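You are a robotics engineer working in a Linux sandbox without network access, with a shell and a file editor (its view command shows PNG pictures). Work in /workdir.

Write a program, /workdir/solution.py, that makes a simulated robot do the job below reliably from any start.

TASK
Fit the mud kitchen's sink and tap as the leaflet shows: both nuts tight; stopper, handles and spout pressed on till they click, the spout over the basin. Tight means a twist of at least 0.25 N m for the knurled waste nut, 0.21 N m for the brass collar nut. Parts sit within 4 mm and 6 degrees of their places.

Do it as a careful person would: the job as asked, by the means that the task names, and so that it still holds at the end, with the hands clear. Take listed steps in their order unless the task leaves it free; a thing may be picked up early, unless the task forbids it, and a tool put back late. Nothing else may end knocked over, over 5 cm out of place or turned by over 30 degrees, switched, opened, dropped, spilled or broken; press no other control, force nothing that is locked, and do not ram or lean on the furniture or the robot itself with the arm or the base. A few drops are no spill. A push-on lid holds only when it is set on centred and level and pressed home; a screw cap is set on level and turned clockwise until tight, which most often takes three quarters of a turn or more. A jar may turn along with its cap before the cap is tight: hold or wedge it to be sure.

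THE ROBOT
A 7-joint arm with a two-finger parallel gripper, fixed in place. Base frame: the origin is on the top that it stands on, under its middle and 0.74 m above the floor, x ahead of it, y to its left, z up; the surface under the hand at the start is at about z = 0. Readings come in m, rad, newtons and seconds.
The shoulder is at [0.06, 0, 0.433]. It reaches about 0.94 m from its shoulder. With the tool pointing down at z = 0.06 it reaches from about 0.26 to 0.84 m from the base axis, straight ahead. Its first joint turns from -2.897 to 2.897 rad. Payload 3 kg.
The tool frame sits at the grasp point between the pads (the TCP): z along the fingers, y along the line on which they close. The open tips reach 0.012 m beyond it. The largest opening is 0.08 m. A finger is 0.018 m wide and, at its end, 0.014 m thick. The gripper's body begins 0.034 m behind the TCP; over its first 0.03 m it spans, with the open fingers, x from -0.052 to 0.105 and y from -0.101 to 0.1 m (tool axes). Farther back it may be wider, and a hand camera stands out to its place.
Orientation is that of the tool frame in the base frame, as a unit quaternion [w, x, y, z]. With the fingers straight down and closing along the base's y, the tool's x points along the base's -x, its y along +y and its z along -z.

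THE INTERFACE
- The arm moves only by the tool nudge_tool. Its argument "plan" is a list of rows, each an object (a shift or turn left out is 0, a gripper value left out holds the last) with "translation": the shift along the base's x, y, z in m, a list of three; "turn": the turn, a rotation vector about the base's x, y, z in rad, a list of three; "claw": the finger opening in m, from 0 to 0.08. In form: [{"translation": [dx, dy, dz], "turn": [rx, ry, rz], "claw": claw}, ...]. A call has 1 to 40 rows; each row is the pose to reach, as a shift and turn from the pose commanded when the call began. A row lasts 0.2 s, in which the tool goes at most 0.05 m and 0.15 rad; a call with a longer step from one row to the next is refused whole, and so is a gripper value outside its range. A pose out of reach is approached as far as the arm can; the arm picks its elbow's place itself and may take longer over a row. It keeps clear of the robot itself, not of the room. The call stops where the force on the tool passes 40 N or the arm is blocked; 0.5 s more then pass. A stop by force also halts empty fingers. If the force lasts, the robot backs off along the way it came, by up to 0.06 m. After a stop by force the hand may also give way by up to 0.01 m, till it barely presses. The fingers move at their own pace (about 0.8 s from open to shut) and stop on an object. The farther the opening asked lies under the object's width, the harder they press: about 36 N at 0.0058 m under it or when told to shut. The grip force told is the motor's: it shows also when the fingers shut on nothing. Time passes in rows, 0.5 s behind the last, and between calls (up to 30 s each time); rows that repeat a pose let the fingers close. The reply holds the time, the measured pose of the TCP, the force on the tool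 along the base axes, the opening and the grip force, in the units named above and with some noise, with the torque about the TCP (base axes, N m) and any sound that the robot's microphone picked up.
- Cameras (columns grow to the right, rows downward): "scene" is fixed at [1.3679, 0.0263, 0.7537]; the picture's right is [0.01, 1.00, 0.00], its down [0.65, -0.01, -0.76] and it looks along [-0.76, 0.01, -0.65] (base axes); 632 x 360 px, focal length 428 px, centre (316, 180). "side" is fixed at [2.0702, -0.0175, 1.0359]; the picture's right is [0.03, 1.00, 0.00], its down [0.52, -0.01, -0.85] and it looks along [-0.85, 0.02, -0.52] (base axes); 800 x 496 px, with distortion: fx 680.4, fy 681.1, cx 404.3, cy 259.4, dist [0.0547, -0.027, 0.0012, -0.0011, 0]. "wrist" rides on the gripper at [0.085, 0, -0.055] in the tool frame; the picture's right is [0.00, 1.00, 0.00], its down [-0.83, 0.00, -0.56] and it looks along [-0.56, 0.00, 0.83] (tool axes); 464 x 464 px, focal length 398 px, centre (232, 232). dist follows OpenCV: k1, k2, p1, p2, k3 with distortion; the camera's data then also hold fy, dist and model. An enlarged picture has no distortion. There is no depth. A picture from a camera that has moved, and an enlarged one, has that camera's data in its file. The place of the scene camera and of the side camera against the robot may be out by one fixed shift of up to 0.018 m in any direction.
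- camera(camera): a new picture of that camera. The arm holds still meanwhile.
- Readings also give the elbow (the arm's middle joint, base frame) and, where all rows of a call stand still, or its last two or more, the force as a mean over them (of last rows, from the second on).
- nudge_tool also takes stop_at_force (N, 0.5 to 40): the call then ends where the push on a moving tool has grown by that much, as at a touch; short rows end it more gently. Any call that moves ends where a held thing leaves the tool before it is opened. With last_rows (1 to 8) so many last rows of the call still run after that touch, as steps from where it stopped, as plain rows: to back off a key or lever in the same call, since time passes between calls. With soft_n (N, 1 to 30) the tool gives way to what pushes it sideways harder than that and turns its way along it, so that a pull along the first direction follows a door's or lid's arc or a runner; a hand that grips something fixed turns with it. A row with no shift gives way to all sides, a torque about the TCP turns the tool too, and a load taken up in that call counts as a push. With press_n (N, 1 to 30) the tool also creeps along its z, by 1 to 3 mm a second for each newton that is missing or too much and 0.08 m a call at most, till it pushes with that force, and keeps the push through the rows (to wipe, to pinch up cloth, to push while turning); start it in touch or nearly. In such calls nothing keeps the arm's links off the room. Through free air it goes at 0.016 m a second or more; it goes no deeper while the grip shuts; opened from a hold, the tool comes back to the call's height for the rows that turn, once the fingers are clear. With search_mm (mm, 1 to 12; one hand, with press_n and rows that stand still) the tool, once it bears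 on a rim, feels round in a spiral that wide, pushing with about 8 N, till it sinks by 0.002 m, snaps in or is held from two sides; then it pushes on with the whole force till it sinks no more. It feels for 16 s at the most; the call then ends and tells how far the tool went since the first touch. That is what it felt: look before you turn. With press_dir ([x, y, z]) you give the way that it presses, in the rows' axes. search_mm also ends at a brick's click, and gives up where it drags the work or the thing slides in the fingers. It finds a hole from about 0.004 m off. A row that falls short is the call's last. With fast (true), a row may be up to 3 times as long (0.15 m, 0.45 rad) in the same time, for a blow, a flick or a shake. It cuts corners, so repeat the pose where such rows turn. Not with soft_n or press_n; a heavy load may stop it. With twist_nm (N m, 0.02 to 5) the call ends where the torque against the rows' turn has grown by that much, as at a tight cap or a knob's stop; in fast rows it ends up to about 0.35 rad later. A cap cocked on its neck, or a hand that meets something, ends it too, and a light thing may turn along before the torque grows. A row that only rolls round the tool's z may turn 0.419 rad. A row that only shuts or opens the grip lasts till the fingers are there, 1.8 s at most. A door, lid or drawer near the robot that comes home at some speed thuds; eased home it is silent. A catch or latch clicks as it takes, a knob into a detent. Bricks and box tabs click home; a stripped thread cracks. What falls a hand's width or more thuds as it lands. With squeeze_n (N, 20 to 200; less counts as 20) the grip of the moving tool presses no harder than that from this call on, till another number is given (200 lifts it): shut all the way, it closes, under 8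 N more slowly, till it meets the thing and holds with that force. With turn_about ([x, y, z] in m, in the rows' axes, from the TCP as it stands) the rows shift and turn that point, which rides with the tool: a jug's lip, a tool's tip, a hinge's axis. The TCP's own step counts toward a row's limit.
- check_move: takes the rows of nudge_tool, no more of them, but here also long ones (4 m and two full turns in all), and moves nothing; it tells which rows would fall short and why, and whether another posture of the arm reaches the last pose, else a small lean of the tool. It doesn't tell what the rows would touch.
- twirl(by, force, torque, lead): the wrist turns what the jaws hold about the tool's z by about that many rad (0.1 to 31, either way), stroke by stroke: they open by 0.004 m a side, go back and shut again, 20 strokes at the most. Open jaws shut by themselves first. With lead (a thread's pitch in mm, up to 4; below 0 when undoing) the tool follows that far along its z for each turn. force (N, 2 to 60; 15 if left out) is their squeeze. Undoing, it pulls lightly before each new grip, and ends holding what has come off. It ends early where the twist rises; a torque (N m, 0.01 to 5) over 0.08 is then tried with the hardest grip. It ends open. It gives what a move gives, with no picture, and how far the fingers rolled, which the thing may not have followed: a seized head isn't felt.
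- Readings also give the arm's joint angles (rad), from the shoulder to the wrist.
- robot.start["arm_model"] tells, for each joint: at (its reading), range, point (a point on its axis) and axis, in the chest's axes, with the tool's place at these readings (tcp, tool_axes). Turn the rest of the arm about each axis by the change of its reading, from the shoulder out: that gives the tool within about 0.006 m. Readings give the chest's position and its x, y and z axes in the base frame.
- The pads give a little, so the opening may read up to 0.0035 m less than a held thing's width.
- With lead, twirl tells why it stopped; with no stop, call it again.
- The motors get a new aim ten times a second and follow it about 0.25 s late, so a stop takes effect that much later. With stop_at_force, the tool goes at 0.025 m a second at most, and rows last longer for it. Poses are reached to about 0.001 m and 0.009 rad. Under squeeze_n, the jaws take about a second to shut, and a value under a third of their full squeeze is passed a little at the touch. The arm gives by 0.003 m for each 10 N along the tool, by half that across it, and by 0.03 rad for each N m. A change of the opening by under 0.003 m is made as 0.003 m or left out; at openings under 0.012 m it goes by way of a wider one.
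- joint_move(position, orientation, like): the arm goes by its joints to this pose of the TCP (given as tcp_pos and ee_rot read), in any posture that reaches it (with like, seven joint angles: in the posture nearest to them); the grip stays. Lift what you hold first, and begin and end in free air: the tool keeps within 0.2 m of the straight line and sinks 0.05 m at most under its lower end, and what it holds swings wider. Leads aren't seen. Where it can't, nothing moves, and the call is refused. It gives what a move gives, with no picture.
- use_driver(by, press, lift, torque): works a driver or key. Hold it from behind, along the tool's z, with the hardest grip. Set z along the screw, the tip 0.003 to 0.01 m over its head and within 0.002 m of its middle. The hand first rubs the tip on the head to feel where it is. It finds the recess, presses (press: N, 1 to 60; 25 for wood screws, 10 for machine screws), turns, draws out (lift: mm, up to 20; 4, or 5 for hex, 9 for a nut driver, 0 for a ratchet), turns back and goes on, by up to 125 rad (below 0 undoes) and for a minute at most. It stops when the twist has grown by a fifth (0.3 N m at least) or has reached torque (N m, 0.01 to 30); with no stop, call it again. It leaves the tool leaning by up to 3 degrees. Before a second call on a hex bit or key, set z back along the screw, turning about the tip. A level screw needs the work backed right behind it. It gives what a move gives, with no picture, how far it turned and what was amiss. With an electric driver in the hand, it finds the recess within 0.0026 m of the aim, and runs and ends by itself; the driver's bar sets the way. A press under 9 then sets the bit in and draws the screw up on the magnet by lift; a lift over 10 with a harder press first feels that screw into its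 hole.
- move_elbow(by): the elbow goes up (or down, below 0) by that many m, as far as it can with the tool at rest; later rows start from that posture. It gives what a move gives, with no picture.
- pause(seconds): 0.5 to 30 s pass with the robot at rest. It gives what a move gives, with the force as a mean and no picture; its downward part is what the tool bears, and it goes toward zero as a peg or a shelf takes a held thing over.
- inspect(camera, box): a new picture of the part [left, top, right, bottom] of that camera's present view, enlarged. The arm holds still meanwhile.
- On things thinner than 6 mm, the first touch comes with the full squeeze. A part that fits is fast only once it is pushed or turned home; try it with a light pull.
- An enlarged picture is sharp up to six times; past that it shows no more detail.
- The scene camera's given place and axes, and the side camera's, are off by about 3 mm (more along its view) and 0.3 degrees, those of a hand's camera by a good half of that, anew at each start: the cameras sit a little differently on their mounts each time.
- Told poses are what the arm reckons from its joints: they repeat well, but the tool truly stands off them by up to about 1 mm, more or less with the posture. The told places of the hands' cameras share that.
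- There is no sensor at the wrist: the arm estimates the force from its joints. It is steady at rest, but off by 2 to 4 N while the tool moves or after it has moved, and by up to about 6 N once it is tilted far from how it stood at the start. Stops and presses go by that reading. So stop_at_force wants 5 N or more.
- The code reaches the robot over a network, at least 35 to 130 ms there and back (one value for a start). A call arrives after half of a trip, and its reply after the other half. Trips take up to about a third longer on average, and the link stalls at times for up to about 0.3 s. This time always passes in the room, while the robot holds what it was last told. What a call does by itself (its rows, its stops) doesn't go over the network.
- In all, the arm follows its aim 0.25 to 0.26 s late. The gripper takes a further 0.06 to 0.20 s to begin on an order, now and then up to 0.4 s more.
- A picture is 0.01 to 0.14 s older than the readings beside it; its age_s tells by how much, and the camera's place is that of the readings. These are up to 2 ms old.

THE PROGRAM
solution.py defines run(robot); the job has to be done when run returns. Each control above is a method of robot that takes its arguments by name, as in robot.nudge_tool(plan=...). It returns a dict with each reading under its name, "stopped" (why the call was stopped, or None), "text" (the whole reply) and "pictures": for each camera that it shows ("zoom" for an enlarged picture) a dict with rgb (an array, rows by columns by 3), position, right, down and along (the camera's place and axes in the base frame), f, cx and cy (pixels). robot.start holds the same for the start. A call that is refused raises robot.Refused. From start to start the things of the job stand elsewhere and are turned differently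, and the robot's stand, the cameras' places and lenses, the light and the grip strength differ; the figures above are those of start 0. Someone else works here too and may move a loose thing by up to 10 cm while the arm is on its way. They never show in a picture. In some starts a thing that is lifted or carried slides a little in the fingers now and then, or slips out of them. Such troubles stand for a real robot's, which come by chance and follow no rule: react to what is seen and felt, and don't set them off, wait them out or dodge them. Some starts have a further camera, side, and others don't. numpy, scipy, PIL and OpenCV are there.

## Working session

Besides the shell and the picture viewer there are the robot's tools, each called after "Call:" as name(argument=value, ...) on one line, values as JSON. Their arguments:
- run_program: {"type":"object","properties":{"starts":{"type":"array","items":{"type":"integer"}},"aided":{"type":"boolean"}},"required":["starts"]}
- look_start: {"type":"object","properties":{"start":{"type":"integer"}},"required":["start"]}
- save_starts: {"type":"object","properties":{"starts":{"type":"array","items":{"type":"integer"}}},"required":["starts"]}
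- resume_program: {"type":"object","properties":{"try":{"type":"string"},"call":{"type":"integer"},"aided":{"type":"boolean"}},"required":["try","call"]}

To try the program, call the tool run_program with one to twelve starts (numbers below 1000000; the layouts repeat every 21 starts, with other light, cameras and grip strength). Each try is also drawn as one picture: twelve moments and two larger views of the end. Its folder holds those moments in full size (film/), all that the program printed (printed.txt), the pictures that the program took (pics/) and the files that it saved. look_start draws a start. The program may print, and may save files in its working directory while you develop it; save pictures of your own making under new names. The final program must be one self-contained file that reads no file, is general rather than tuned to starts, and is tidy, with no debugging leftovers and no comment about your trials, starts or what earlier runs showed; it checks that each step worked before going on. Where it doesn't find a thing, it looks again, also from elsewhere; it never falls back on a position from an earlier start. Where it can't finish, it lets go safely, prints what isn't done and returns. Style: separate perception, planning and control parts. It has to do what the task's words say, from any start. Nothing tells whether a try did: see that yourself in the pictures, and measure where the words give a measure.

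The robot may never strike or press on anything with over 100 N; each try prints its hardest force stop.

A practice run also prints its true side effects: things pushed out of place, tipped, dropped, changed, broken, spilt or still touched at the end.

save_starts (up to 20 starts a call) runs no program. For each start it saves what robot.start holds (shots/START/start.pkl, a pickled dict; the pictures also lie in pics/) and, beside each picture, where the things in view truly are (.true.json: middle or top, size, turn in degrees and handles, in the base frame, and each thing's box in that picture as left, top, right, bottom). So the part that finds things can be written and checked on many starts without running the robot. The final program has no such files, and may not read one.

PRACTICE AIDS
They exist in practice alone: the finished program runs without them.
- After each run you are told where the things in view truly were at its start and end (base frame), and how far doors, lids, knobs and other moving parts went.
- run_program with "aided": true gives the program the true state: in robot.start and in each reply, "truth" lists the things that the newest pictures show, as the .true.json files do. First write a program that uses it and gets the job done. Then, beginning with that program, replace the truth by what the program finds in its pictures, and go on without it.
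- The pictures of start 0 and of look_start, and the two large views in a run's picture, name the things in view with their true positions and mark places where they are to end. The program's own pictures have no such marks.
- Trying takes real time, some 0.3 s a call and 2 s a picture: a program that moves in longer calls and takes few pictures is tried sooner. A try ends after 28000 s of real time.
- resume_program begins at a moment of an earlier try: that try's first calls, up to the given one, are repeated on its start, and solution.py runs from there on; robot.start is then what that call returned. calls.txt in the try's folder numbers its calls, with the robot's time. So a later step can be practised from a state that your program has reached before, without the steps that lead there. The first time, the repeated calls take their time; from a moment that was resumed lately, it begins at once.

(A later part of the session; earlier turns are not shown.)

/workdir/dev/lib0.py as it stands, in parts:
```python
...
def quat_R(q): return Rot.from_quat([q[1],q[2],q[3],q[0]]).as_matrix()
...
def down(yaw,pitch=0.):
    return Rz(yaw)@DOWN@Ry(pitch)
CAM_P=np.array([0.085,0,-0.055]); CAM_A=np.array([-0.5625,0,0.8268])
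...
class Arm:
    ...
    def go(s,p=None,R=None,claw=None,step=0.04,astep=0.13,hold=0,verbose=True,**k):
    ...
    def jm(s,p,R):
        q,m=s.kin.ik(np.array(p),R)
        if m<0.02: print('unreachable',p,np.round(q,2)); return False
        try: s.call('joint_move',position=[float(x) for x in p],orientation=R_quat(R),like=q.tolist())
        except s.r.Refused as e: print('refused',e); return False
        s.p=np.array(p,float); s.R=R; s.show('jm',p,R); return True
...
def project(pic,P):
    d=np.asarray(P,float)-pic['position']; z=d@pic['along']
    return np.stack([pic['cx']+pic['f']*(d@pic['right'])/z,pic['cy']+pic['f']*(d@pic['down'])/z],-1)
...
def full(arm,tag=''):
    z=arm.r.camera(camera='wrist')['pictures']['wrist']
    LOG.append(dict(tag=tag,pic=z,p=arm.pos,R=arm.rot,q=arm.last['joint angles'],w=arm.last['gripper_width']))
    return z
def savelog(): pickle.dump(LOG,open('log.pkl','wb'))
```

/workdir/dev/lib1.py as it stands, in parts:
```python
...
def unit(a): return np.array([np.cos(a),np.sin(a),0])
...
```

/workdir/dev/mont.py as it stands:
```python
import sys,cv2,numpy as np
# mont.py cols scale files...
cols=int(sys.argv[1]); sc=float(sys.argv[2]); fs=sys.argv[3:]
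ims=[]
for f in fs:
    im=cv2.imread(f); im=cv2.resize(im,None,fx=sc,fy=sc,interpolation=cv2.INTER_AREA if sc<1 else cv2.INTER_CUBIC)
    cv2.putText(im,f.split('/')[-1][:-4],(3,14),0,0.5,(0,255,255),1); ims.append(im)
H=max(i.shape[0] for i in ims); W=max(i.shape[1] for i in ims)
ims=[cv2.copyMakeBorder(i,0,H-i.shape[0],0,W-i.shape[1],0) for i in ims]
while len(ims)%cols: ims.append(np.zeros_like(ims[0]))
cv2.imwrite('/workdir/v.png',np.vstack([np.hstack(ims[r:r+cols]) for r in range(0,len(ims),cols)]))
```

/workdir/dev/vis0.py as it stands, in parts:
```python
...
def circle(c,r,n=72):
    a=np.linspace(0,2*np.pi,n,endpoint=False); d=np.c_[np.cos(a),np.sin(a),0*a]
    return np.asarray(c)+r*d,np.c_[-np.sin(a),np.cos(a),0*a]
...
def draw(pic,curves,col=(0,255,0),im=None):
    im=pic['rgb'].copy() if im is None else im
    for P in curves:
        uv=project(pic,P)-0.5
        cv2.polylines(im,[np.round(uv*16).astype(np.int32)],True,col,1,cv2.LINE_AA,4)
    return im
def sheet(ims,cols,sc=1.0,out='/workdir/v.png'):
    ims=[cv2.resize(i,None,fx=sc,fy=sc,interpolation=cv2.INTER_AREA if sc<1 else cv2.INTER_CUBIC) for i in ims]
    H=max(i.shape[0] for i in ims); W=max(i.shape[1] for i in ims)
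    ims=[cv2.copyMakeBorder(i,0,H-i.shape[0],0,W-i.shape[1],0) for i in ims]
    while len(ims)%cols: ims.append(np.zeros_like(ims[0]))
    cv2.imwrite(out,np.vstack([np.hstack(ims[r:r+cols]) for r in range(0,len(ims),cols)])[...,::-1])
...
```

```bash
cd /workdir; d=$(ls -d runs/* | tail -1); cut -c1-300 $d/say.txt | grep -v '^jm'; python dev/mont.py 5 0.7 $d/pics/*wrist.png $d/pics/*zoom.png; tail -6 $d/calls.txt | tr '\n' ';'
```

```text
{'name': 'swan neck spout', 'centre': [0.252, 0.011, 0.069], 'size': [0.024, 0.107, 0.116], 'yaw': -9.0, 'tilt': 1, 'foot_top_z': [0.01, 0.128]}
go [334.8  32.6 273.3] e [ 65.9 -85.3  56.3] r [431 -64  18] F [2.8, 0.6, 0.3] M [-0.13, 0.29, 0.18] w 0.0352 0.1 out of reach, approached as far as the arm can: row 2 (row 2: the arm would meet the robot's body; short by 0.
[-0.461, -0.717, 0.878, 3.033, 0.56, 0.77, 1.531]
go [332.9  33.1 269.2] e [ 71.  -40.2 168.2] r [425 -58  16] F [1.8, 0.1, 1.8] M [0.04, 0.19, 0.06] w 0.0352 0.1 out of reach, approached as far as the arm can: row 1 (row 1: the arm would meet the robot's body; short by 0.
go [280.   46.1 124.1] e [21.7 -4.9 56.1] r [110 -17  11] F [1.9, 0.9, 3.0] M [-0.02, 0.06, -0.08] w 0.0352 0.0 stopped in row 17: the force on the tool changed by as much as was asked; the commanded pose now lies on the r
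[-1.073, -0.787, 2.154, 2.936, 1.124, 0.531, 1.607]
go [279.3  45.3 123.9] e [-0.7 -0.8 -0.2] r [0 0 1] F [2.3, 1.4, 1.7] M [-0.1, 0.14, -0.06] w 0.0 23.6
{'name': 'swan neck spout', 'centre': [0.254, 0.009, 0.069], 'size': [0.024, 0.107, 0.116], 'yaw': -6.0, 'tilt': 2, 'foot_top_z': [0.01, 0.128]}
go [269.9  48.2 122.9] e [11.6 -2.8 14.9] r [-11   4   2] F [2.0, 0.9, 2.6] M [-0.11, 0.12, -0.02] w 0.0 23.6 stopped in row 4: the force on the tool passed its limit at 47 N (the readings are from after the stop); the c
{'name': 'swan neck spout', 'centre': [0.255, 0.009, 0.069], 'size': [0.024, 0.107, 0.116], 'yaw': -4.0, 'tilt': 1, 'foot_top_z': [0.01, 0.128]}
go [266.5  60.6 154.8] e [  3.5 -20.  -53.2] r [ 3 -3  1] F [2.9, 1.5, -0.8] M [-0.2, 0.12, -0.05] w 0.0 0.1 out of reach, approached as far as the arm can: row 2 (row 2: the arm would meet the robot's body; short by 0.
[-0.778, -0.775, 1.915, 2.998, 0.991, 0.667, 1.744]
go [277.1  38.7 165.9] e [-92.9 188.7 -94.1] r [  94   21 -781] F [-0.1, 1.6, 0.2] M [-0.21, -0.04, 0.16] w 0.0 0.1 out of reach, approached as far as the arm can: row 1 (row 1: the arm would meet the robot's body; short by 0.
go [277.   39.1 165.8] e [-20.7 389.5 -74.2] r [   82    62 -1631] F [0.0, 1.7, 0.3] M [-0.22, -0.03, 0.14] w 0.0 0.0 out of reach, approached as far as the arm can: row 1 (row 1: the arm would meet the robot's body; short by 0.
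[-0.768, -0.812, 1.888, 3.033, 1.028, 0.632, 1.604]
go [277.9  38.5 165.6] e [-19.8 388.9 -52.4] r [3 0 0] F [0.0, 2.2, 1.0] M [-0.18, 0.0, 0.06] w 0.0 0.1 out of reach, approached as far as the arm can: row 1 (row 1: the arm would meet the robot's body; short by 0.
{'name': 'swan neck spout', 'centre': [0.255, 0.009, 0.069], 'size': [0.024, 0.107, 0.116], 'yaw': -4.0, 'tilt': 2, 'foot_top_z': [0.01, 0.128]}
355 569.5 s nudge_tool;356 570.2 s nudge_tool;357 571.0 s nudge_tool;358 571.0 s camera;359 571.1 s camera;360 571.1 s inspect;
```

View /workdir/v.png

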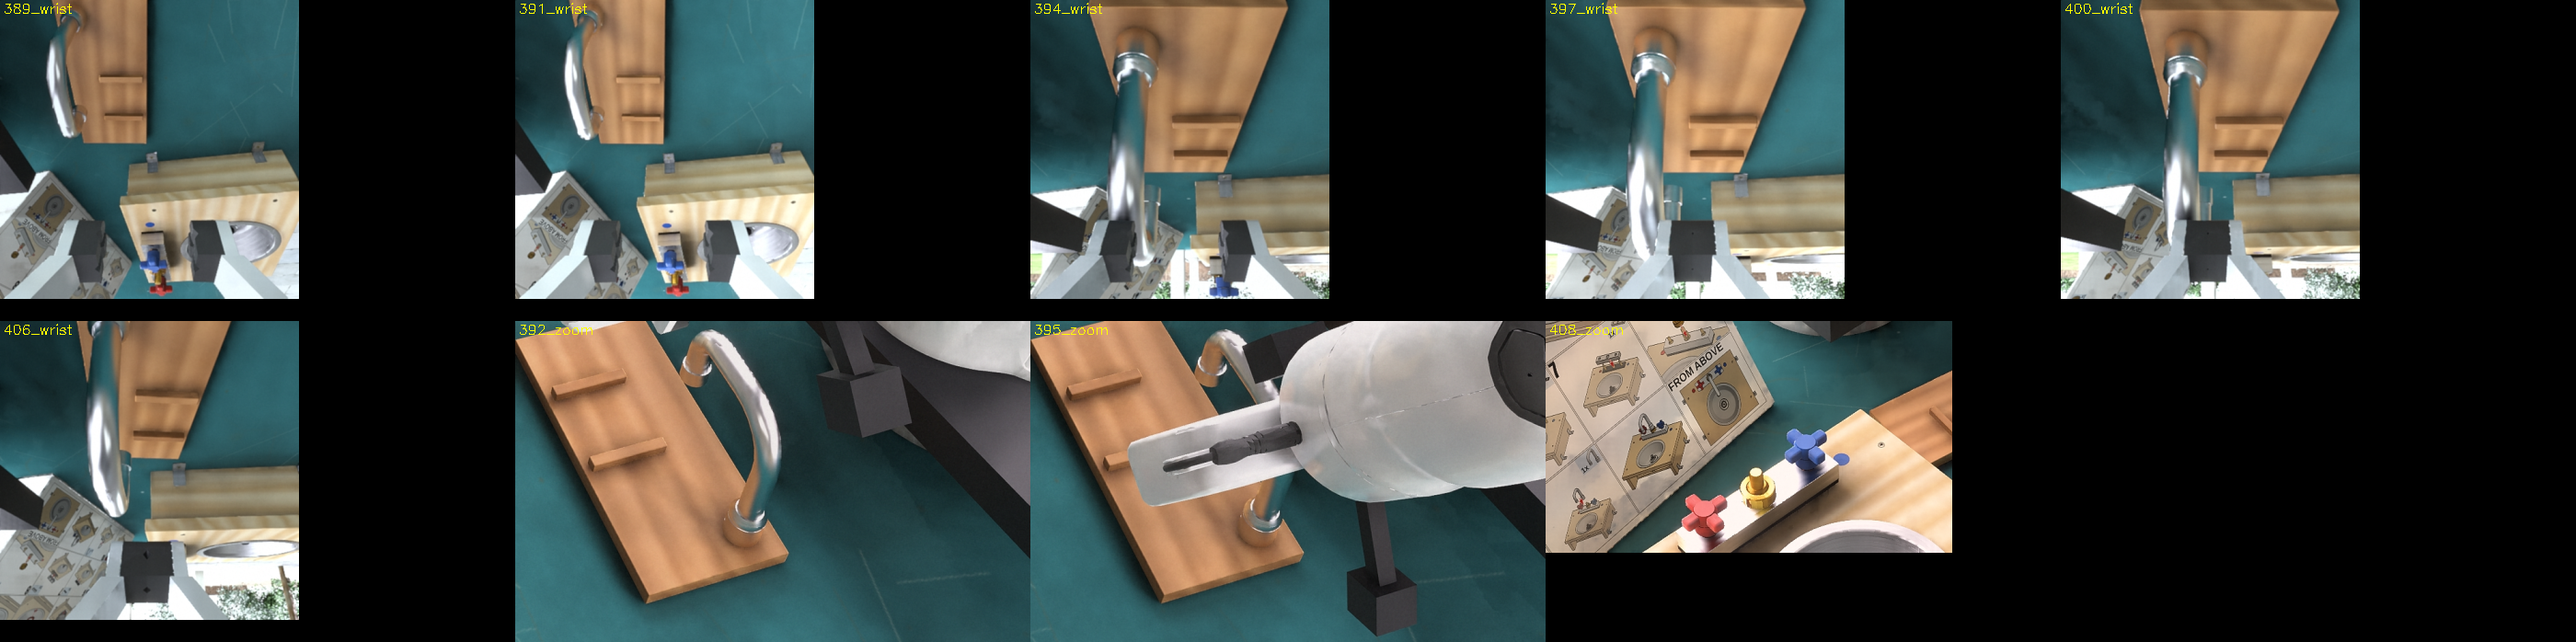

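```bash
cd /workdir/dev; cat > kin1.py <<'EOF'
from vis0 import *
import glob
def things(n):
    T={}
    for f in glob.glob(f'/workdir/shots/{n}/pics/*.true.json'):
        for t in json.load(open(f))['things']: T[t['name']]=t
    return T
def skew(v): return np.array([[0,-v[2],v[1]],[v[2],0,-v[0]],[-v[1],v[0],0]])
class K7(Kin):
    def fkb(s,q):
        n=len(q); R=np.tile(np.eye(3),(n,1,1)); t=np.zeros((n,3)); A=np.empty((n,7,3)); P=np.empty((n,7,3))
        for i in range(7):
            A[:,i]=R@s.ax[i]; P[:,i]=R@s.pt[i]+t
            K=skew(s.ax[i]); d=(q[:,i]-s.q0[i])[:,None,None]; Ri=np.eye(3)+np.sin(d)*K+(1-np.cos(d))*(K@K)
            R=R@Ri; t=P[:,i]-R@s.pt[i]
        return R@s.p0+t,R@s.R0,A,P
    def ikb(s,p,R,q,its=60,fix=None):
        q=q.copy()
        for it in range(its):
            pp,RR,A,P=s.fkb(q); J=np.concatenate([np.cross(A,pp[:,None]-P),A],2).transpose(0,2,1)
            if fix is not None: J[:,:,fix]=0
            e=np.c_[p-pp,Rot.from_matrix(R@RR.transpose(0,2,1)).as_rotvec()]
            d=(J.transpose(0,2,1)@np.linalg.solve(J@J.transpose(0,2,1)+1e-4*np.eye(6),e[...,None]))[...,0]
            q=np.clip(q+d*np.minimum(1,0.3/np.abs(d).max(1,keepdims=True).clip(1e-9)),*s.lim.T)
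        return q,np.abs(e).max(1)<1e-3
def segd(a,b,c,d):
    t=np.linspace(0,1,12)[:,None]; X=a+(b-a)*t; Y=c+(d-c)*np.linspace(0,1,40)[:,None]
    return np.linalg.norm(X[:,None]-Y,axis=2).min()
if __name__=='__main__':
  rng=np.random.default_rng(0)
  for n in (6,19,17):
    s=pickle.load(open(f'/workdir/shots/{n}/start.pkl','rb')); k=K7(s); T=things(n); sp=T['swan neck spout']; g=T['black tap gasket']
    ya=np.radians(g['yaw']); u=np.array([np.cos(ya),np.sin(ya),0]); d=np.array(sp['centre'])-g['centre']
    if d@u<0: u=-u
    ris=np.array(sp['centre'])+u*0.0405; ris[2]=0.092
    for side in (0,1):
        R=down(np.arctan2(-u[1],-u[0])+np.pi*side)
        q,ok=k.ikb(ris,R,rng.uniform(*k.lim.T,(300,7)),100); q=q[ok]; pp,RR,A,P=k.fkb(q)
        m=np.minimum(q-k.lim[:,0],k.lim[:,1]-q).min(1)
        print(n,'side',side,len(q)); seen=[]
        for i in np.argsort(-m):
            if any(np.abs(P[i,3]-x).max()<0.1 for x in seen) or m[i]<0.03: continue
            seen.append(P[i,3])
            print('  ',np.round(q[i],2),'m %.2f'%m[i],'elbow',np.round(P[i,3],2),'W',np.round(P[i,4],2),'post %.2f'%segd(P[i,3],P[i,4],np.array([-.17,.17,0]),np.array([-.17,.17,1.2])),'col %.2f'%segd(P[i,4],P[i,6],np.array([.06,0,0.1]),np.array([.06,0,.433])))
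EOF
python kin1.py
```

```text
6 side 0 85
   [-0.07  0.43  0.07  2.76 -2.57  0.05 -2.  ] m 0.28 elbow [ 0.27 -0.01  0.69] W [0.33 0.   0.3 ] post 0.47 col 0.20
   [ 0.64  0.43 -0.11  2.77  2.5   0.07 -0.25] m 0.26 elbow [0.23 0.12 0.69] W [0.29 0.13 0.3 ] post 0.40 col 0.20
   [ 2.37 -0.48 -2.61  2.88 -2.16  0.28 -2.69] m 0.16 elbow [ 0.24 -0.12  0.68] W [ 0.28 -0.03  0.3 ] post 0.50 col 0.20
   [ 1.62  0.6  -0.77  2.92  2.08  0.47  0.53] m 0.11 elbow [0.11 0.23 0.66] W [0.22 0.13 0.3 ] post 0.28 col 0.20
   [-1.31  0.71  0.87  2.95 -2.06  0.6  -3.  ] m 0.09 elbow [ 0.18 -0.22  0.64] W [ 0.26 -0.04  0.3 ] post 0.48 col 0.20
   [ 2.09  0.96 -0.96  2.99  2.09  0.88  0.82] m 0.05 elbow [-0.02  0.28  0.58] W [0.2  0.12 0.3 ] post 0.18 col 0.18
6 side 1 56
   [ 0.65  0.43 -0.11  2.78  2.48  0.07 -3.37] m 0.26 elbow [0.23 0.12 0.69] W [0.29 0.13 0.3 ] post 0.40 col 0.20
   [-0.25  0.43  0.17  2.8  -2.4   0.1   0.88] m 0.24 elbow [ 0.26 -0.04  0.69] W [ 0.32 -0.01  0.3 ] post 0.48 col 0.20
   [ 2.2  -0.53 -2.49  2.9  -2.11  0.36  0.35] m 0.14 elbow [ 0.23 -0.15  0.67] W [ 0.28 -0.04  0.3 ] post 0.49 col 0.20
   [-1.44 -0.64  2.33  2.93  2.07  0.51 -2.57] m 0.10 elbow [0.09 0.24 0.65] W [0.22 0.13 0.3 ] post 0.27 col 0.20
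   [-1.5   0.86  0.94  2.97 -2.07  0.78  0.02] m 0.06 elbow [ 0.15 -0.27  0.6 ] W [ 0.25 -0.04  0.3 ] post 0.47 col 0.19
   [ 2.09  0.96 -0.96  2.99  2.08  0.87 -2.32] m 0.05 elbow [-0.02  0.28  0.58] W [0.2  0.12 0.3 ] post 0.18 col 0.18
19 side 0 94
   [-0.26  0.42  0.12  2.81 -2.61  0.1  -2.43] m 0.23 elbow [ 0.26 -0.04  0.69] W [ 0.31 -0.03  0.3 ] post 0.48 col 0.18
   [ 0.61  0.42 -0.17  2.83  2.54  0.12 -0.69] m 0.21 elbow [0.23 0.11 0.69] W [0.29 0.1  0.3 ] post 0.41 col 0.18
   [-1.07  0.52  0.63  2.93 -2.2   0.37 -3.16] m 0.10 elbow [ 0.21 -0.16  0.67] W [ 0.26 -0.06  0.3 ] post 0.49 col 0.18
   [ 1.49  0.57 -0.73  2.96  2.17  0.45  0.03] m 0.08 elbow [0.13 0.22 0.66] W [0.22 0.11 0.3 ] post 0.31 col 0.18
19 side 1 64
   [-0.3   0.42  0.14  2.81 -2.58  0.11  0.66] m 0.22 elbow [ 0.26 -0.05  0.69] W [ 0.31 -0.04  0.3 ] post 0.48 col 0.18
   [ 1.05  0.45 -0.45  2.9   2.29  0.26 -3.4 ] m 0.14 elbow [0.19 0.16 0.68] W [0.25 0.11 0.3 ] post 0.36 col 0.18
   [ 2.13 -0.5  -2.55  2.93 -2.22  0.34  0.01] m 0.11 elbow [ 0.21 -0.16  0.68] W [ 0.26 -0.06  0.3 ] post 0.49 col 0.18
   [-1.41 -0.7   2.3   2.99  2.13  0.61 -2.95] m 0.05 elbow [0.08 0.25 0.64] W [0.21 0.11 0.3 ] post 0.27 col 0.18
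   [-1.6   0.79  0.89  3.01 -2.13  0.71 -0.37] m 0.03 elbow [ 0.12 -0.26  0.62] W [ 0.23 -0.06  0.3 ] post 0.46 col 0.18
17 side 0 67
   [ 0.78  0.41 -0.18  2.91  2.75  0.18 -1.92] m 0.11 elbow [0.21 0.13 0.69] W [0.24 0.12 0.3 ] post 0.39 col 0.14
   [-0.08  0.41  0.14  2.9  -2.81  0.17 -3.19] m 0.06 elbow [ 0.26 -0.    0.69] W [0.28 0.02 0.3 ] post 0.47 col 0.14
17 side 1 77
   [ 0.97  0.42 -0.27  2.93  2.63  0.22  1.45] m 0.11 elbow [0.19 0.15 0.69] W [0.23 0.13 0.3 ] post 0.36 col 0.14
   [-0.37  0.42  0.28  2.93 -2.62  0.23 -0.39] m 0.10 elbow [ 0.26 -0.05  0.69] W [ 0.27 -0.01  0.3 ] post 0.47 col 0.14
```

```bash
cd /workdir; python - <<'EOF'
import sys; sys.path.insert(0,'dev')
from vis0 import *
for n in range(0,20,3):
    s=pickle.load(open(f'/workdir/shots/{n}/start.pkl','rb')); w=s['pictures']['wrist']; R=quat_R(s['ee_rot'])
    print(n,np.round(R.T@(w['position']-s['tcp_pos'])*1e3,1),np.round(R.T@w['along'],4),w['f'],w['cx'],w['cy'],w['rgb'].shape,[k for k in w if k not in ('rgb','position','right','down','along','f','cx','cy')], s['ee_rot'])
print(w['position'],w['right'])
EOF
cat > dev/e1.py <<'EOF'
def run(robot):
    a=Arm(robot); sh=a.kin.sh*[1,1,0]
    a.go([*a.p[:2],0.45],verbose=False)
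    first=True
    for az in (-70,-35,0,35,70,105):
        y=np.radians(az); R=down(y,0.5); c=sh+unit(y)*0.50+Z*0.60
        if first: a.jm(c-R@CAM_P,R); first=False
        else: a.go(c-R@CAM_P,R,step=0.048,astep=0.14,hold=1)
        full(a,str(az))
    savelog()
EOF
cat dev/lib0.py dev/lib1.py dev/e1.py > solution.py
```

```text
0 [ 83.9  -0.2 -55.6] [-0.5625 -0.0009  0.8267] 397.8 232.0 232.0 (464, 464, 3) ['age_s'] [0.0, 0.0, 1.0, 0.0]
3 [ 85.7   1.1 -55.6] [-0.5606 -0.0013  0.8281] 397.8 232.0 232.0 (464, 464, 3) ['age_s'] [0.0, -0.001, 1.0, 0.0]
6 [ 84.5  -0.8 -55.8] [-5.615e-01 -6.000e-04  8.275e-01] 397.8 232.0 232.0 (464, 464, 3) ['age_s'] [0.0, 0.0, 1.0, 0.0]
9 [ 84.1   0.2 -56. ] [-0.5614  0.0011  0.8276] 397.8 232.0 232.0 (464, 464, 3) ['age_s'] [0.0, 0.0, 1.0, 0.0]
12 [ 85.9   0.3 -55.5] [-5.613e-01  7.000e-04  8.277e-01] 397.8 232.0 232.0 (464, 464, 3) ['age_s'] [0.0, 0.001, 1.0, 0.0]
15 [ 85.9   0.1 -55.6] [-5.623e-01 -1.000e-04  8.270e-01] 397.8 232.0 232.0 (464, 464, 3) ['age_s'] [0.0, 0.0, 1.0, 0.0]
18 [ 84.1   0.3 -56.2] [-0.5627  0.001   0.8267] 397.8 232.0 232.0 (464, 464, 3) ['age_s'] [-0.001, 0.003, 1.0, 0.001]
[ 0.3471 -0.216   0.3747] [0.0048 1.     0.0024]
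```

Call:
run_program(starts=[0,1,2,3,4,5,6,7,8,9])

```text
start 0: the program ran to its end; ended at 18 s after 13 calls; force stops 0; side effects: none; picture: runs/027_start0/film.png
truly, at the start (base frame, m): small steel basin middle [0.781, -0.14, 0.031], turned 110.0 degrees; red waste seal middle [0.585, -0.215, 0.018], turned 102.0 degrees; black tap gasket middle [0.225, 0.234, 0.023], turned 144.0 degrees; chrome tap bridge middle [0.345, 0.259, 0.01], turned 130.0 degrees; knurled waste nut middle [0.656, -0.338, 0.009], turned 125.0 degrees; black sink stopper middle [0.641, -0.425, 0.015], turned 119.0 degrees; brass collar nut middle [0.462, 0.253, 0.007], turned 104.0 degrees; red tap handle middle [0.438, 0.324, 0.013], turned 130.0 degrees; blue tap handle middle [0.285, 0.379, 0.013], turned 152.0 degrees; swan neck spout middle [0.149, 0.23, 0.069], turned 54.0 degrees; tap parts board middle [0.197, 0.229, 0.015], turned 144.0 degrees
truly, at the end (base frame, m): small steel basin middle [0.781, -0.14, 0.031], turned 110.0 degrees; red waste seal middle [0.585, -0.215, 0.018], turned 102.0 degrees; black tap gasket middle [0.225, 0.234, 0.023], turned 144.0 degrees; chrome tap bridge middle [0.345, 0.259, 0.01], turned 130.0 degrees; knurled waste nut middle [0.656, -0.338, 0.009], turned 125.0 degrees; black sink stopper middle [0.641, -0.425, 0.015], turned 119.0 degrees; brass collar nut middle [0.462, 0.253, 0.007], turned 104.0 degrees; red tap handle middle [0.438, 0.324, 0.013], turned 130.0 degrees; blue tap handle middle [0.285, 0.379, 0.013], turned 152.0 degrees; swan neck spout middle [0.149, 0.23, 0.069], turned 54.0 degrees

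start 1: the program ran to its end; ended at 16 s after 13 calls; force stops 0; side effects: none; picture: runs/027_start1/film.png
truly, at the start (base frame, m): small steel basin middle [0.472, -0.658, 0.031], turned 96.0 degrees; red waste seal middle [0.276, -0.578, 0.018], turned 87.0 degrees; black tap gasket middle [0.291, -0.041, 0.023], turned 70.0 degrees; chrome tap bridge middle [0.432, -0.095, 0.01], turned 93.0 degrees; knurled waste nut middle [0.304, -0.688, 0.009], turned 89.0 degrees; black sink stopper middle [0.179, -0.765, 0.015], turned 66.0 degrees; brass collar nut middle [0.564, -0.124, 0.007], turned 97.0 degrees; red tap handle middle [0.507, -0.076, 0.013], turned 86.0 degrees; blue tap handle middle [0.469, 0.054, 0.013], turned 124.0 degrees; swan neck spout middle [0.266, 0.031, 0.069], turned -20.0 degrees; leaflet middle [0.081, -0.482, 0.133], turned 100.0 degrees; ribbed seal rest middle [0.276, -0.578, 0.008], turned 87.0 degrees; tap parts board middle [0.278, -0.015, 0.015], turned 70.0 degrees
truly, at the end (base frame, m): small steel basin middle [0.472, -0.658, 0.031], turned 96.0 degrees; red waste seal middle [0.276, -0.578, 0.018], turned 87.0 degrees; black tap gasket middle [0.291, -0.041, 0.023], turned 70.0 degrees; chrome tap bridge middle [0.432, -0.095, 0.01], turned 93.0 degrees; knurled waste nut middle [0.304, -0.688, 0.009], turned 89.0 degrees; black sink stopper middle [0.179, -0.765, 0.015], turned 66.0 degrees; brass collar nut middle [0.564, -0.124, 0.007], turned 97.0 degrees; red tap handle middle [0.507, -0.076, 0.013], turned 86.0 degrees; blue tap handle middle [0.469, 0.054, 0.013], turned 124.0 degrees; swan neck spout middle [0.266, 0.031, 0.069], turned -20.0 degrees

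start 2: the program ran to its end; ended at 18 s after 13 calls; force stops 0; side effects: none; picture: runs/027_start2/film.png
truly, at the start (base frame, m): small steel basin middle [0.455, -0.698, 0.031], turned 82.0 degrees; red waste seal middle [0.259, -0.626, 0.018], turned 97.0 degrees; black tap gasket middle [0.31, -0.025, 0.023], turned 89.0 degrees; chrome tap bridge middle [0.389, -0.038, 0.01], turned 89.0 degrees; knurled waste nut middle [0.21, -0.712, 0.009], turned 93.0 degrees; black sink stopper middle [0.266, -0.779, 0.015], turned 58.0 degrees; brass collar nut middle [0.469, -0.094, 0.007], turned 79.0 degrees; red tap handle middle [0.453, -0.027, 0.013], turned 75.0 degrees; blue tap handle middle [0.527, 0.027, 0.013], turned 116.0 degrees; swan neck spout middle [0.263, 0.036, 0.069], turned -1.0 degrees
truly, at the end (base frame, m): small steel basin middle [0.455, -0.698, 0.031], turned 82.0 degrees; red waste seal middle [0.259, -0.626, 0.018], turned 97.0 degrees; black tap gasket middle [0.31, -0.025, 0.023], turned 89.0 degrees; chrome tap bridge middle [0.389, -0.038, 0.01], turned 89.0 degrees; knurled waste nut middle [0.21, -0.712, 0.009], turned 93.0 degrees; black sink stopper middle [0.266, -0.779, 0.015], turned 58.0 degrees; brass collar nut middle [0.469, -0.094, 0.007], turned 79.0 degrees; red tap handle middle [0.453, -0.027, 0.013], turned 75.0 degrees; blue tap handle middle [0.527, 0.027, 0.013], turned 116.0 degrees; swan neck spout middle [0.263, 0.036, 0.069], turned -1.0 degrees

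start 3: the program ran to its end; ended at 17 s after 13 calls; force stops 0; side effects: none; picture: runs/027_start3/film.png
truly, at the start (base frame, m): small steel basin middle [0.859, -0.238, 0.031], turned 123.0 degrees; red waste seal middle [0.679, -0.317, 0.018], turned 125.0 degrees; black tap gasket middle [0.302, 0.146, 0.023], turned 140.0 degrees; chrome tap bridge middle [0.407, 0.187, 0.01], turned 141.0 degrees; knurled waste nut middle [0.608, -0.372, 0.009], turned 102.0 degrees; black sink stopper middle [0.795, -0.41, 0.015], turned 138.0 degrees; brass collar nut middle [0.53, 0.168, 0.007], turned 125.0 degrees; red tap handle middle [0.461, 0.255, 0.013], turned 99.0 degrees; blue tap handle middle [0.399, 0.343, 0.013], turned 159.0 degrees; swan neck spout middle [0.225, 0.146, 0.069], turned 50.0 degrees; tap parts board middle [0.273, 0.143, 0.015], turned 140.0 degrees
truly, at the end (base frame, m): small steel basin middle [0.859, -0.238, 0.031], turned 123.0 degrees; red waste seal middle [0.679, -0.317, 0.018], turned 125.0 degrees; black tap gasket middle [0.302, 0.146, 0.023], turned 140.0 degrees; chrome tap bridge middle [0.407, 0.187, 0.01], turned 141.0 degrees; knurled waste nut middle [0.608, -0.372, 0.009], turned 102.0 degrees; black sink stopper middle [0.795, -0.41, 0.015], turned 138.0 degrees; brass collar nut middle [0.53, 0.168, 0.007], turned 125.0 degrees; red tap handle middle [0.461, 0.255, 0.013], turned 99.0 degrees; blue tap handle middle [0.399, 0.343, 0.013], turned 159.0 degrees; swan neck spout middle [0.225, 0.146, 0.069], turned 50.0 degrees

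start 4: the program ran to its end; ended at 16 s after 13 calls; force stops 0; side effects: none; picture: runs/027_start4/film.png
truly, at the start (base frame, m): small steel basin middle [0.441, -0.761, 0.031], turned 92.0 degrees; red waste seal middle [0.284, -0.643, 0.018], turned 115.0 degrees; black tap gasket middle [0.294, -0.072, 0.023], turned 87.0 degrees; chrome tap bridge middle [0.42, -0.143, 0.01], turned 96.0 degrees; knurled waste nut middle [0.175, -0.677, 0.009], turned 97.0 degrees; black sink stopper middle [0.262, -0.725, 0.015], turned 89.0 degrees; brass collar nut middle [0.555, -0.215, 0.007], turned 95.0 degrees; red tap handle middle [0.505, -0.084, 0.013], turned 67.0 degrees; blue tap handle middle [0.483, -0.008, 0.013], turned 82.0 degrees; swan neck spout middle [0.249, -0.01, 0.069], turned -3.0 degrees; leaflet middle [0.074, -0.39, 0.133], turned 91.0 degrees
truly, at the end (base frame, m): small steel basin middle [0.441, -0.761, 0.031], turned 92.0 degrees; red waste seal middle [0.284, -0.643, 0.018], turned 115.0 degrees; black tap gasket middle [0.294, -0.072, 0.023], turned 87.0 degrees; chrome tap bridge middle [0.42, -0.143, 0.01], turned 96.0 degrees; knurled waste nut middle [0.175, -0.677, 0.009], turned 97.0 degrees; black sink stopper middle [0.262, -0.725, 0.015], turned 89.0 degrees; brass collar nut middle [0.555, -0.215, 0.007], turned 95.0 degrees; red tap handle middle [0.505, -0.084, 0.013], turned 67.0 degrees; blue tap handle middle [0.483, -0.008, 0.013], turned 82.0 degrees; swan neck spout middle [0.249, -0.01, 0.069], turned -3.0 degrees

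start 5: the program ran to its end; ended at 20 s after 13 calls; force stops 0; side effects: none; picture: runs/027_start5/film.png
truly, at the start (base frame, m): small steel basin middle [0.809, -0.123, 0.031], turned 140.0 degrees; red waste seal middle [0.63, -0.234, 0.018], turned 142.0 degrees; black tap gasket middle [0.276, 0.191, 0.023], turned 137.0 degrees; chrome tap bridge middle [0.348, 0.246, 0.01], turned 128.0 degrees; knurled waste nut middle [0.611, -0.369, 0.009], turned 125.0 degrees; black sink stopper middle [0.834, -0.338, 0.015], turned 131.0 degrees; brass collar nut middle [0.51, 0.267, 0.007], turned 162.0 degrees; red tap handle middle [0.419, 0.359, 0.013], turned 107.0 degrees; blue tap handle middle [0.321, 0.379, 0.013], turned 179.0 degrees; swan neck spout middle [0.2, 0.195, 0.069], turned 47.0 degrees; tap parts board middle [0.247, 0.189, 0.015], turned 137.0 degrees
truly, at the end (base frame, m): small steel basin middle [0.809, -0.123, 0.031], turned 140.0 degrees; red waste seal middle [0.63, -0.234, 0.018], turned 142.0 degrees; black tap gasket middle [0.276, 0.191, 0.023], turned 137.0 degrees; chrome tap bridge middle [0.348, 0.246, 0.01], turned 128.0 degrees; knurled waste nut middle [0.611, -0.369, 0.009], turned 125.0 degrees; black sink stopper middle [0.834, -0.338, 0.015], turned 131.0 degrees; brass collar nut middle [0.51, 0.267, 0.007], turned 162.0 degrees; red tap handle middle [0.419, 0.359, 0.013], turned 107.0 degrees; blue tap handle middle [0.321, 0.379, 0.013], turned 179.0 degrees; swan neck spout middle [0.2, 0.195, 0.069], turned 47.0 degrees

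start 6: the program ran to its end; ended at 15 s after 13 calls; force stops 0; side effects: none; picture: runs/027_start6/film.png
truly, at the start (base frame, m): small steel basin middle [0.474, -0.654, 0.031], turned 86.0 degrees; red waste seal middle [0.289, -0.59, 0.018], turned 98.0 degrees; black tap gasket middle [0.292, -0.055, 0.023], turned 82.0 degrees; chrome tap bridge middle [0.396, 0.01, 0.01], turned 95.0 degrees; knurled waste nut middle [0.259, -0.696, 0.009], turned 88.0 degrees; black sink stopper middle [0.333, -0.673, 0.015], turned 124.0 degrees; brass collar nut middle [0.517, -0.129, 0.007], turned 101.0 degrees; red tap handle middle [0.483, -0.052, 0.013], turned 47.0 degrees; blue tap handle middle [0.524, 0.028, 0.013], turned 120.0 degrees; swan neck spout middle [0.252, 0.01, 0.069], turned -8.0 degrees; leaflet middle [0.065, -0.417, 0.133], turned 100.0 degrees; ribbed seal rest middle [0.289, -0.59, 0.008], turned 98.0 degrees
truly, at the end (base frame, m): small steel basin middle [0.474, -0.654, 0.031], turned 86.0 degrees; red waste seal middle [0.289, -0.59, 0.018], turned 98.0 degrees; black tap gasket middle [0.292, -0.055, 0.023], turned 82.0 degrees; chrome tap bridge middle [0.396, 0.01, 0.01], turned 95.0 degrees; knurled waste nut middle [0.259, -0.696, 0.009], turned 88.0 degrees; black sink stopper middle [0.333, -0.673, 0.015], turned 124.0 degrees; brass collar nut middle [0.517, -0.129, 0.007], turned 101.0 degrees; red tap handle middle [0.483, -0.052, 0.013], turned 47.0 degrees; blue tap handle middle [0.524, 0.028, 0.013], turned 120.0 degrees; swan neck spout middle [0.252, 0.01, 0.069], turned -8.0 degrees

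start 7: the program ran to its end; ended at 17 s after 13 calls; force stops 0; side effects: none; picture: runs/027_start7/film.png
truly, at the start (base frame, m): small steel basin middle [0.793, -0.162, 0.031], turned 151.0 degrees; red waste seal middle [0.646, -0.245, 0.018], turned 130.0 degrees; black tap gasket middle [0.271, 0.175, 0.023], turned 134.0 degrees; chrome tap bridge middle [0.32, 0.258, 0.01], turned 119.0 degrees; knurled waste nut middle [0.621, -0.359, 0.009], turned 146.0 degrees; black sink stopper middle [0.672, -0.403, 0.015], turned 102.0 degrees; brass collar nut middle [0.422, 0.297, 0.007], turned 152.0 degrees; red tap handle middle [0.371, 0.336, 0.013], turned 115.0 degrees; blue tap handle middle [0.268, 0.398, 0.013], turned 157.0 degrees; swan neck spout middle [0.195, 0.183, 0.069], turned 44.0 degrees; tap parts board middle [0.242, 0.175, 0.015], turned 134.0 degrees
truly, at the end (base frame, m): small steel basin middle [0.793, -0.162, 0.031], turned 151.0 degrees; red waste seal middle [0.646, -0.245, 0.018], turned 130.0 degrees; black tap gasket middle [0.271, 0.175, 0.023], turned 134.0 degrees; chrome tap bridge middle [0.32, 0.258, 0.01], turned 119.0 degrees; knurled waste nut middle [0.621, -0.359, 0.009], turned 146.0 degrees; black sink stopper middle [0.672, -0.403, 0.015], turned 102.0 degrees; brass collar nut middle [0.422, 0.297, 0.007], turned 152.0 degrees; red tap handle middle [0.371, 0.336, 0.013], turned 115.0 degrees; blue tap handle middle [0.268, 0.398, 0.013], turned 157.0 degrees; swan neck spout middle [0.195, 0.183, 0.069], turned 44.0 degrees

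start 8: the program ran to its end; ended at 16 s after 13 calls; force stops 0; side effects: none; picture: runs/027_start8/film.png
truly, at the start (base frame, m): small steel basin middle [0.763, 0.454, 0.031], turned 166.0 degrees; red waste seal middle [0.692, 0.283, 0.018], turned 179.0 degrees; black tap gasket middle [0.097, 0.321, 0.023], turned -179.0 degrees; chrome tap bridge middle [0.081, 0.4, 0.01], turned 178.0 degrees; knurled waste nut middle [0.787, 0.27, 0.009], turned 174.0 degrees; black sink stopper middle [0.777, 0.169, 0.015], turned -147.0 degrees; brass collar nut middle [0.21, 0.395, 0.007], turned -179.0 degrees; red tap handle middle [0.159, 0.487, 0.013], turned 152.0 degrees; blue tap handle middle [0.007, 0.498, 0.013], turned -146.0 degrees; swan neck spout middle [0.039, 0.271, 0.069], turned 91.0 degrees; leaflet middle [0.451, 0.082, 0.133], turned -167.0 degrees; ribbed seal rest middle [0.692, 0.283, 0.008], turned 179.0 degrees
truly, at the end (base frame, m): small steel basin middle [0.763, 0.454, 0.031], turned 166.0 degrees; red waste seal middle [0.692, 0.283, 0.018], turned 179.0 degrees; black tap gasket middle [0.097, 0.321, 0.023], turned -179.0 degrees; chrome tap bridge middle [0.081, 0.4, 0.01], turned 178.0 degrees; knurled waste nut middle [0.787, 0.27, 0.009], turned 174.0 degrees; black sink stopper middle [0.777, 0.169, 0.015], turned -147.0 degrees; brass collar nut middle [0.21, 0.395, 0.007], turned -179.0 degrees; red tap handle middle [0.159, 0.487, 0.013], turned 152.0 degrees; blue tap handle middle [0.007, 0.498, 0.013], turned -146.0 degrees; swan neck spout middle [0.039, 0.271, 0.069], turned 91.0 degrees

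start 9: the program ran to its end; ended at 17 s after 13 calls; force stops 0; side effects: none; picture: runs/027_start9/film.png
truly, at the start (base frame, m): small steel basin middle [0.455, -0.648, 0.031], turned 69.0 degrees; red waste seal middle [0.278, -0.625, 0.018], turned 85.0 degrees; black tap gasket middle [0.3, -0.027, 0.023], turned 74.0 degrees; chrome tap bridge middle [0.414, -0.081, 0.01], turned 79.0 degrees; knurled waste nut middle [0.245, -0.708, 0.009], turned 86.0 degrees; black sink stopper middle [0.301, -0.777, 0.015], turned 90.0 degrees; brass collar nut middle [0.528, -0.109, 0.007], turned 110.0 degrees; red tap handle middle [0.512, -0.027, 0.013], turned 64.0 degrees; blue tap handle middle [0.445, 0.057, 0.013], turned 149.0 degrees; swan neck spout middle [0.269, 0.044, 0.069], turned -16.0 degrees; leaflet middle [0.06, -0.384, 0.133], turned 77.0 degrees; ribbed seal rest middle [0.278, -0.625, 0.008], turned 85.0 degrees
truly, at the end (base frame, m): small steel basin middle [0.455, -0.648, 0.031], turned 69.0 degrees; red waste seal middle [0.278, -0.625, 0.018], turned 85.0 degrees; black tap gasket middle [0.3, -0.027, 0.023], turned 74.0 degrees; chrome tap bridge middle [0.414, -0.081, 0.01], turned 79.0 degrees; knurled waste nut middle [0.245, -0.708, 0.009], turned 86.0 degrees; black sink stopper middle [0.301, -0.777, 0.015], turned 90.0 degrees; brass collar nut middle [0.528, -0.109, 0.007], turned 110.0 degrees; red tap handle middle [0.512, -0.027, 0.013], turned 64.0 degrees; blue tap handle middle [0.445, 0.057, 0.013], turned 149.0 degrees; swan neck spout middle [0.269, 0.044, 0.069], turned -16.0 degrees
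```

```bash
cd /workdir/dev; cat > m10.py <<'EOF'
from vis0 import *
ims=[]
for n in (1,3,5,8):
    L=pickle.load(open(f'/workdir/runs/027_start{n}/log.pkl','rb'))
    ims+=[e['pic']['rgb'] for e in L[::-1]]
sheet(ims,6,0.7)
EOF
python m10.py
```

```text
(no output)
```

View /workdir/v.png

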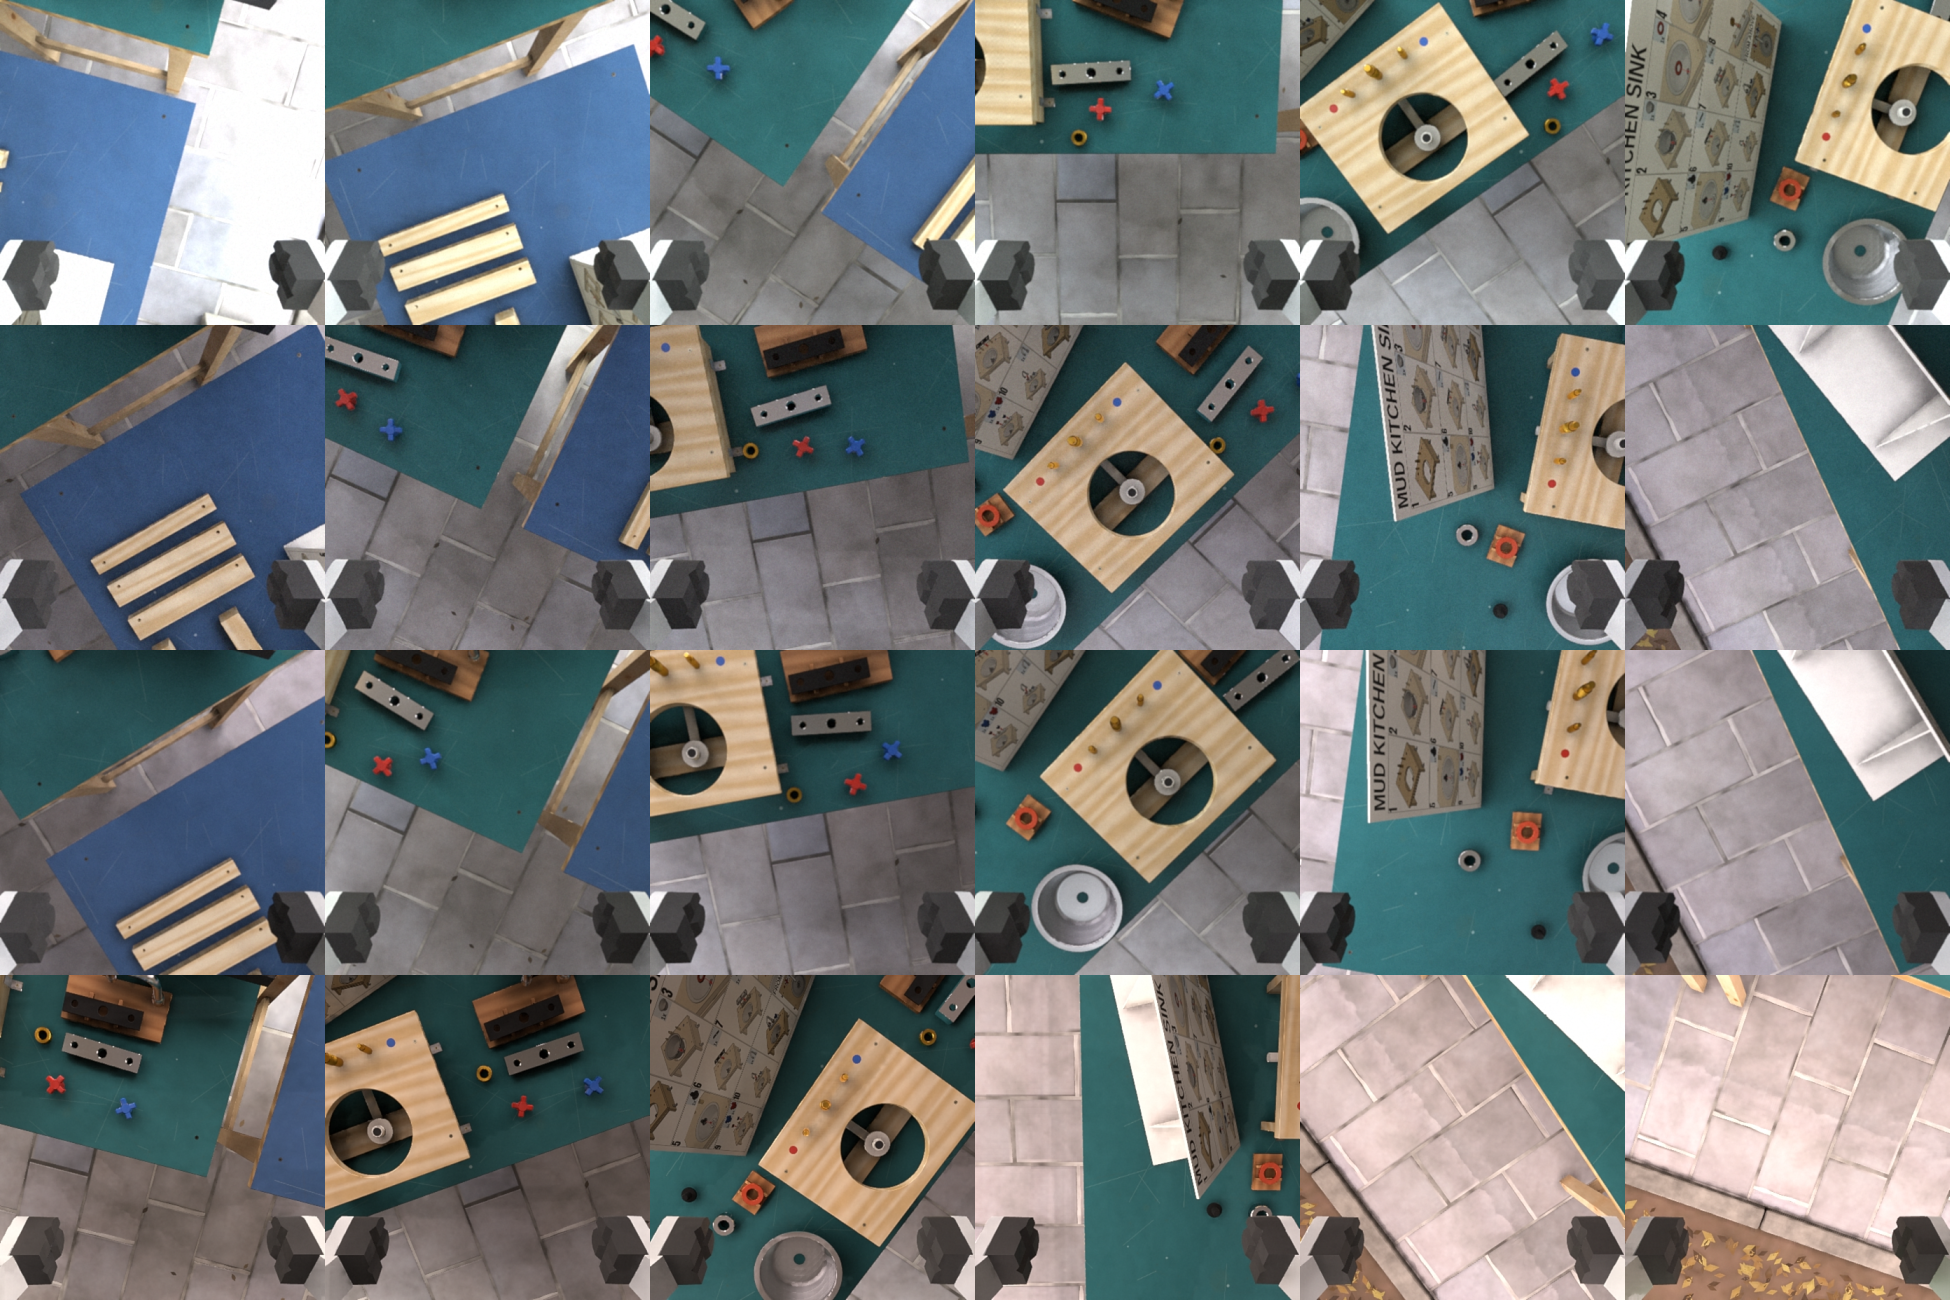

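```bash
cd /workdir/dev; cat > m11.py <<'EOF'
from kin1 import *
S={}
def ring(c,r,z): return circle([c[0],c[1],z],r,24)[0]
for n in range(10):
    T=things(n)
    for e in pickle.load(open(f'/workdir/runs/027_start{n}/log.pkl','rb')):
        p=e['pic']; im=p['rgb'].astype(float)
        def add(name,P):
            uv=project(p,P)
            if uv.min()<5 or uv.max()>459 or ((uv[:,1]>320)&(np.abs(uv[:,0]-232)>120)).any(): return
            c=np.median(im[uv[:,1].astype(int),uv[:,0].astype(int)],0)+8; S.setdefault(name,[]).append([np.log(c[0]/c[1]),np.log(c[2]/c[1]),c.max()-8])
        c=lambda k:T[k]['centre']
        add('seal',ring(c('red waste seal'),0.019,0.02)); add('nut',ring(c('knurled waste nut'),0.017,0.018)); add('stopper',ring(c('black sink stopper'),0.011,0.012))
        add('collar',ring(c('brass collar nut'),0.0125,0.013)); add('red',ring(c('red tap handle'),0.005,0.026)); add('blue',ring(c('blue tap handle'),0.005,0.026))
        add('basin',ring(c('small steel basin'),0.085,0.061)); add('gasket',ring(c('black tap gasket'),0.014,0.025)); add('bridge',ring(c('chrome tap bridge'),0.014,0.02))
        add('table',ring(c('blue tap handle'),0.04,0.0)); add('table2',ring(c('black sink stopper'),0.035,0.0)); add('rest',ring(c('red waste seal'),0.029,0.012))
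for k,v in S.items():
    v=np.array(v); print(k,len(v),'a %.2f..%.2f b %.2f..%.2f v %d..%d'%(v[:,0].min(),v[:,0].max(),v[:,1].min(),v[:,1].max(),v[:,2].min(),v[:,2].max()))
ims=[]
for n,i in ((1,0),(8,2),(8,3),(4,0)):
    T=things(n); t=T['leaflet']; p=pickle.load(open(f'/workdir/runs/027_start{n}/log.pkl','rb'))[i]['pic']; print(t)
    ya=np.radians(t['yaw']); u=np.array([np.cos(ya),np.sin(ya),0]); f=np.array([np.sin(ya),-np.cos(ya),0]); c=np.array([*t['centre'][:2],0])
    C=[np.array([c+u*a*0.21+f*b*0.0965 for a,b in ((1,1),(-1,1),(-1,-1),(1,-1))]),np.array([c+u*a*0.21+f*b+[0,0,z] for a,b,z in ((1,0.0965,0),(-1,0.0965,0),(-1,-0.02,0.265),(1,-0.02,0.265))])]
    ims.append(draw(p,C))
sheet(ims,4)
EOF
python m11.py
```

```text
seal 14 a 0.69..0.95 b -0.42..-0.28 v 127..206
nut 9 a -0.01..0.09 b -0.07..0.02 v 96..155
stopper 10 a -0.14..0.07 b -0.06..0.06 v 26..39
table2 8 a -0.70..-0.56 b 0.04..0.10 v 93..123
rest 14 a 0.30..0.51 b -0.46..-0.30 v 110..150
collar 23 a -0.29..0.36 b -1.08..-0.23 v 58..179
bridge 26 a -0.03..0.11 b -0.08..0.08 v 85..144
red 24 a 0.94..1.25 b -0.17..-0.02 v 136..194
blue 26 a -0.57..-0.38 b 0.53..0.65 v 130..186
gasket 7 a 0.02..0.12 b -0.05..0.03 v 24..33
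table 25 a -0.69..-0.52 b 0.00..0.10 v 63..100
{'name': 'leaflet', 'centre': [0.081, -0.482, 0.133], 'size': [0.42, 0.193, 0.265], 'yaw': 100.0, 'tilt': 0, 'foot_top_z': [0.0, 0.265], 'box': [121, 62, 263, 225]}
{'name': 'leaflet', 'centre': [0.451, 0.082, 0.133], 'size': [0.42, 0.193, 0.265], 'yaw': -167.0, 'tilt': 0, 'foot_top_z': [0.0, 0.265], 'box': [167, 33, 332, 192]}
{'name': 'leaflet', 'centre': [0.451, 0.082, 0.133], 'size': [0.42, 0.193, 0.265], 'yaw': -167.0, 'tilt': 0, 'foot_top_z': [0.0, 0.265], 'box': [167, 33, 332, 192]}
{'name': 'leaflet', 'centre': [0.074, -0.39, 0.133], 'size': [0.42, 0.193, 0.265], 'yaw': 91.0, 'tilt': 0, 'foot_top_z': [0.0, 0.265], 'box': [353, 50, 501, 219]}
```

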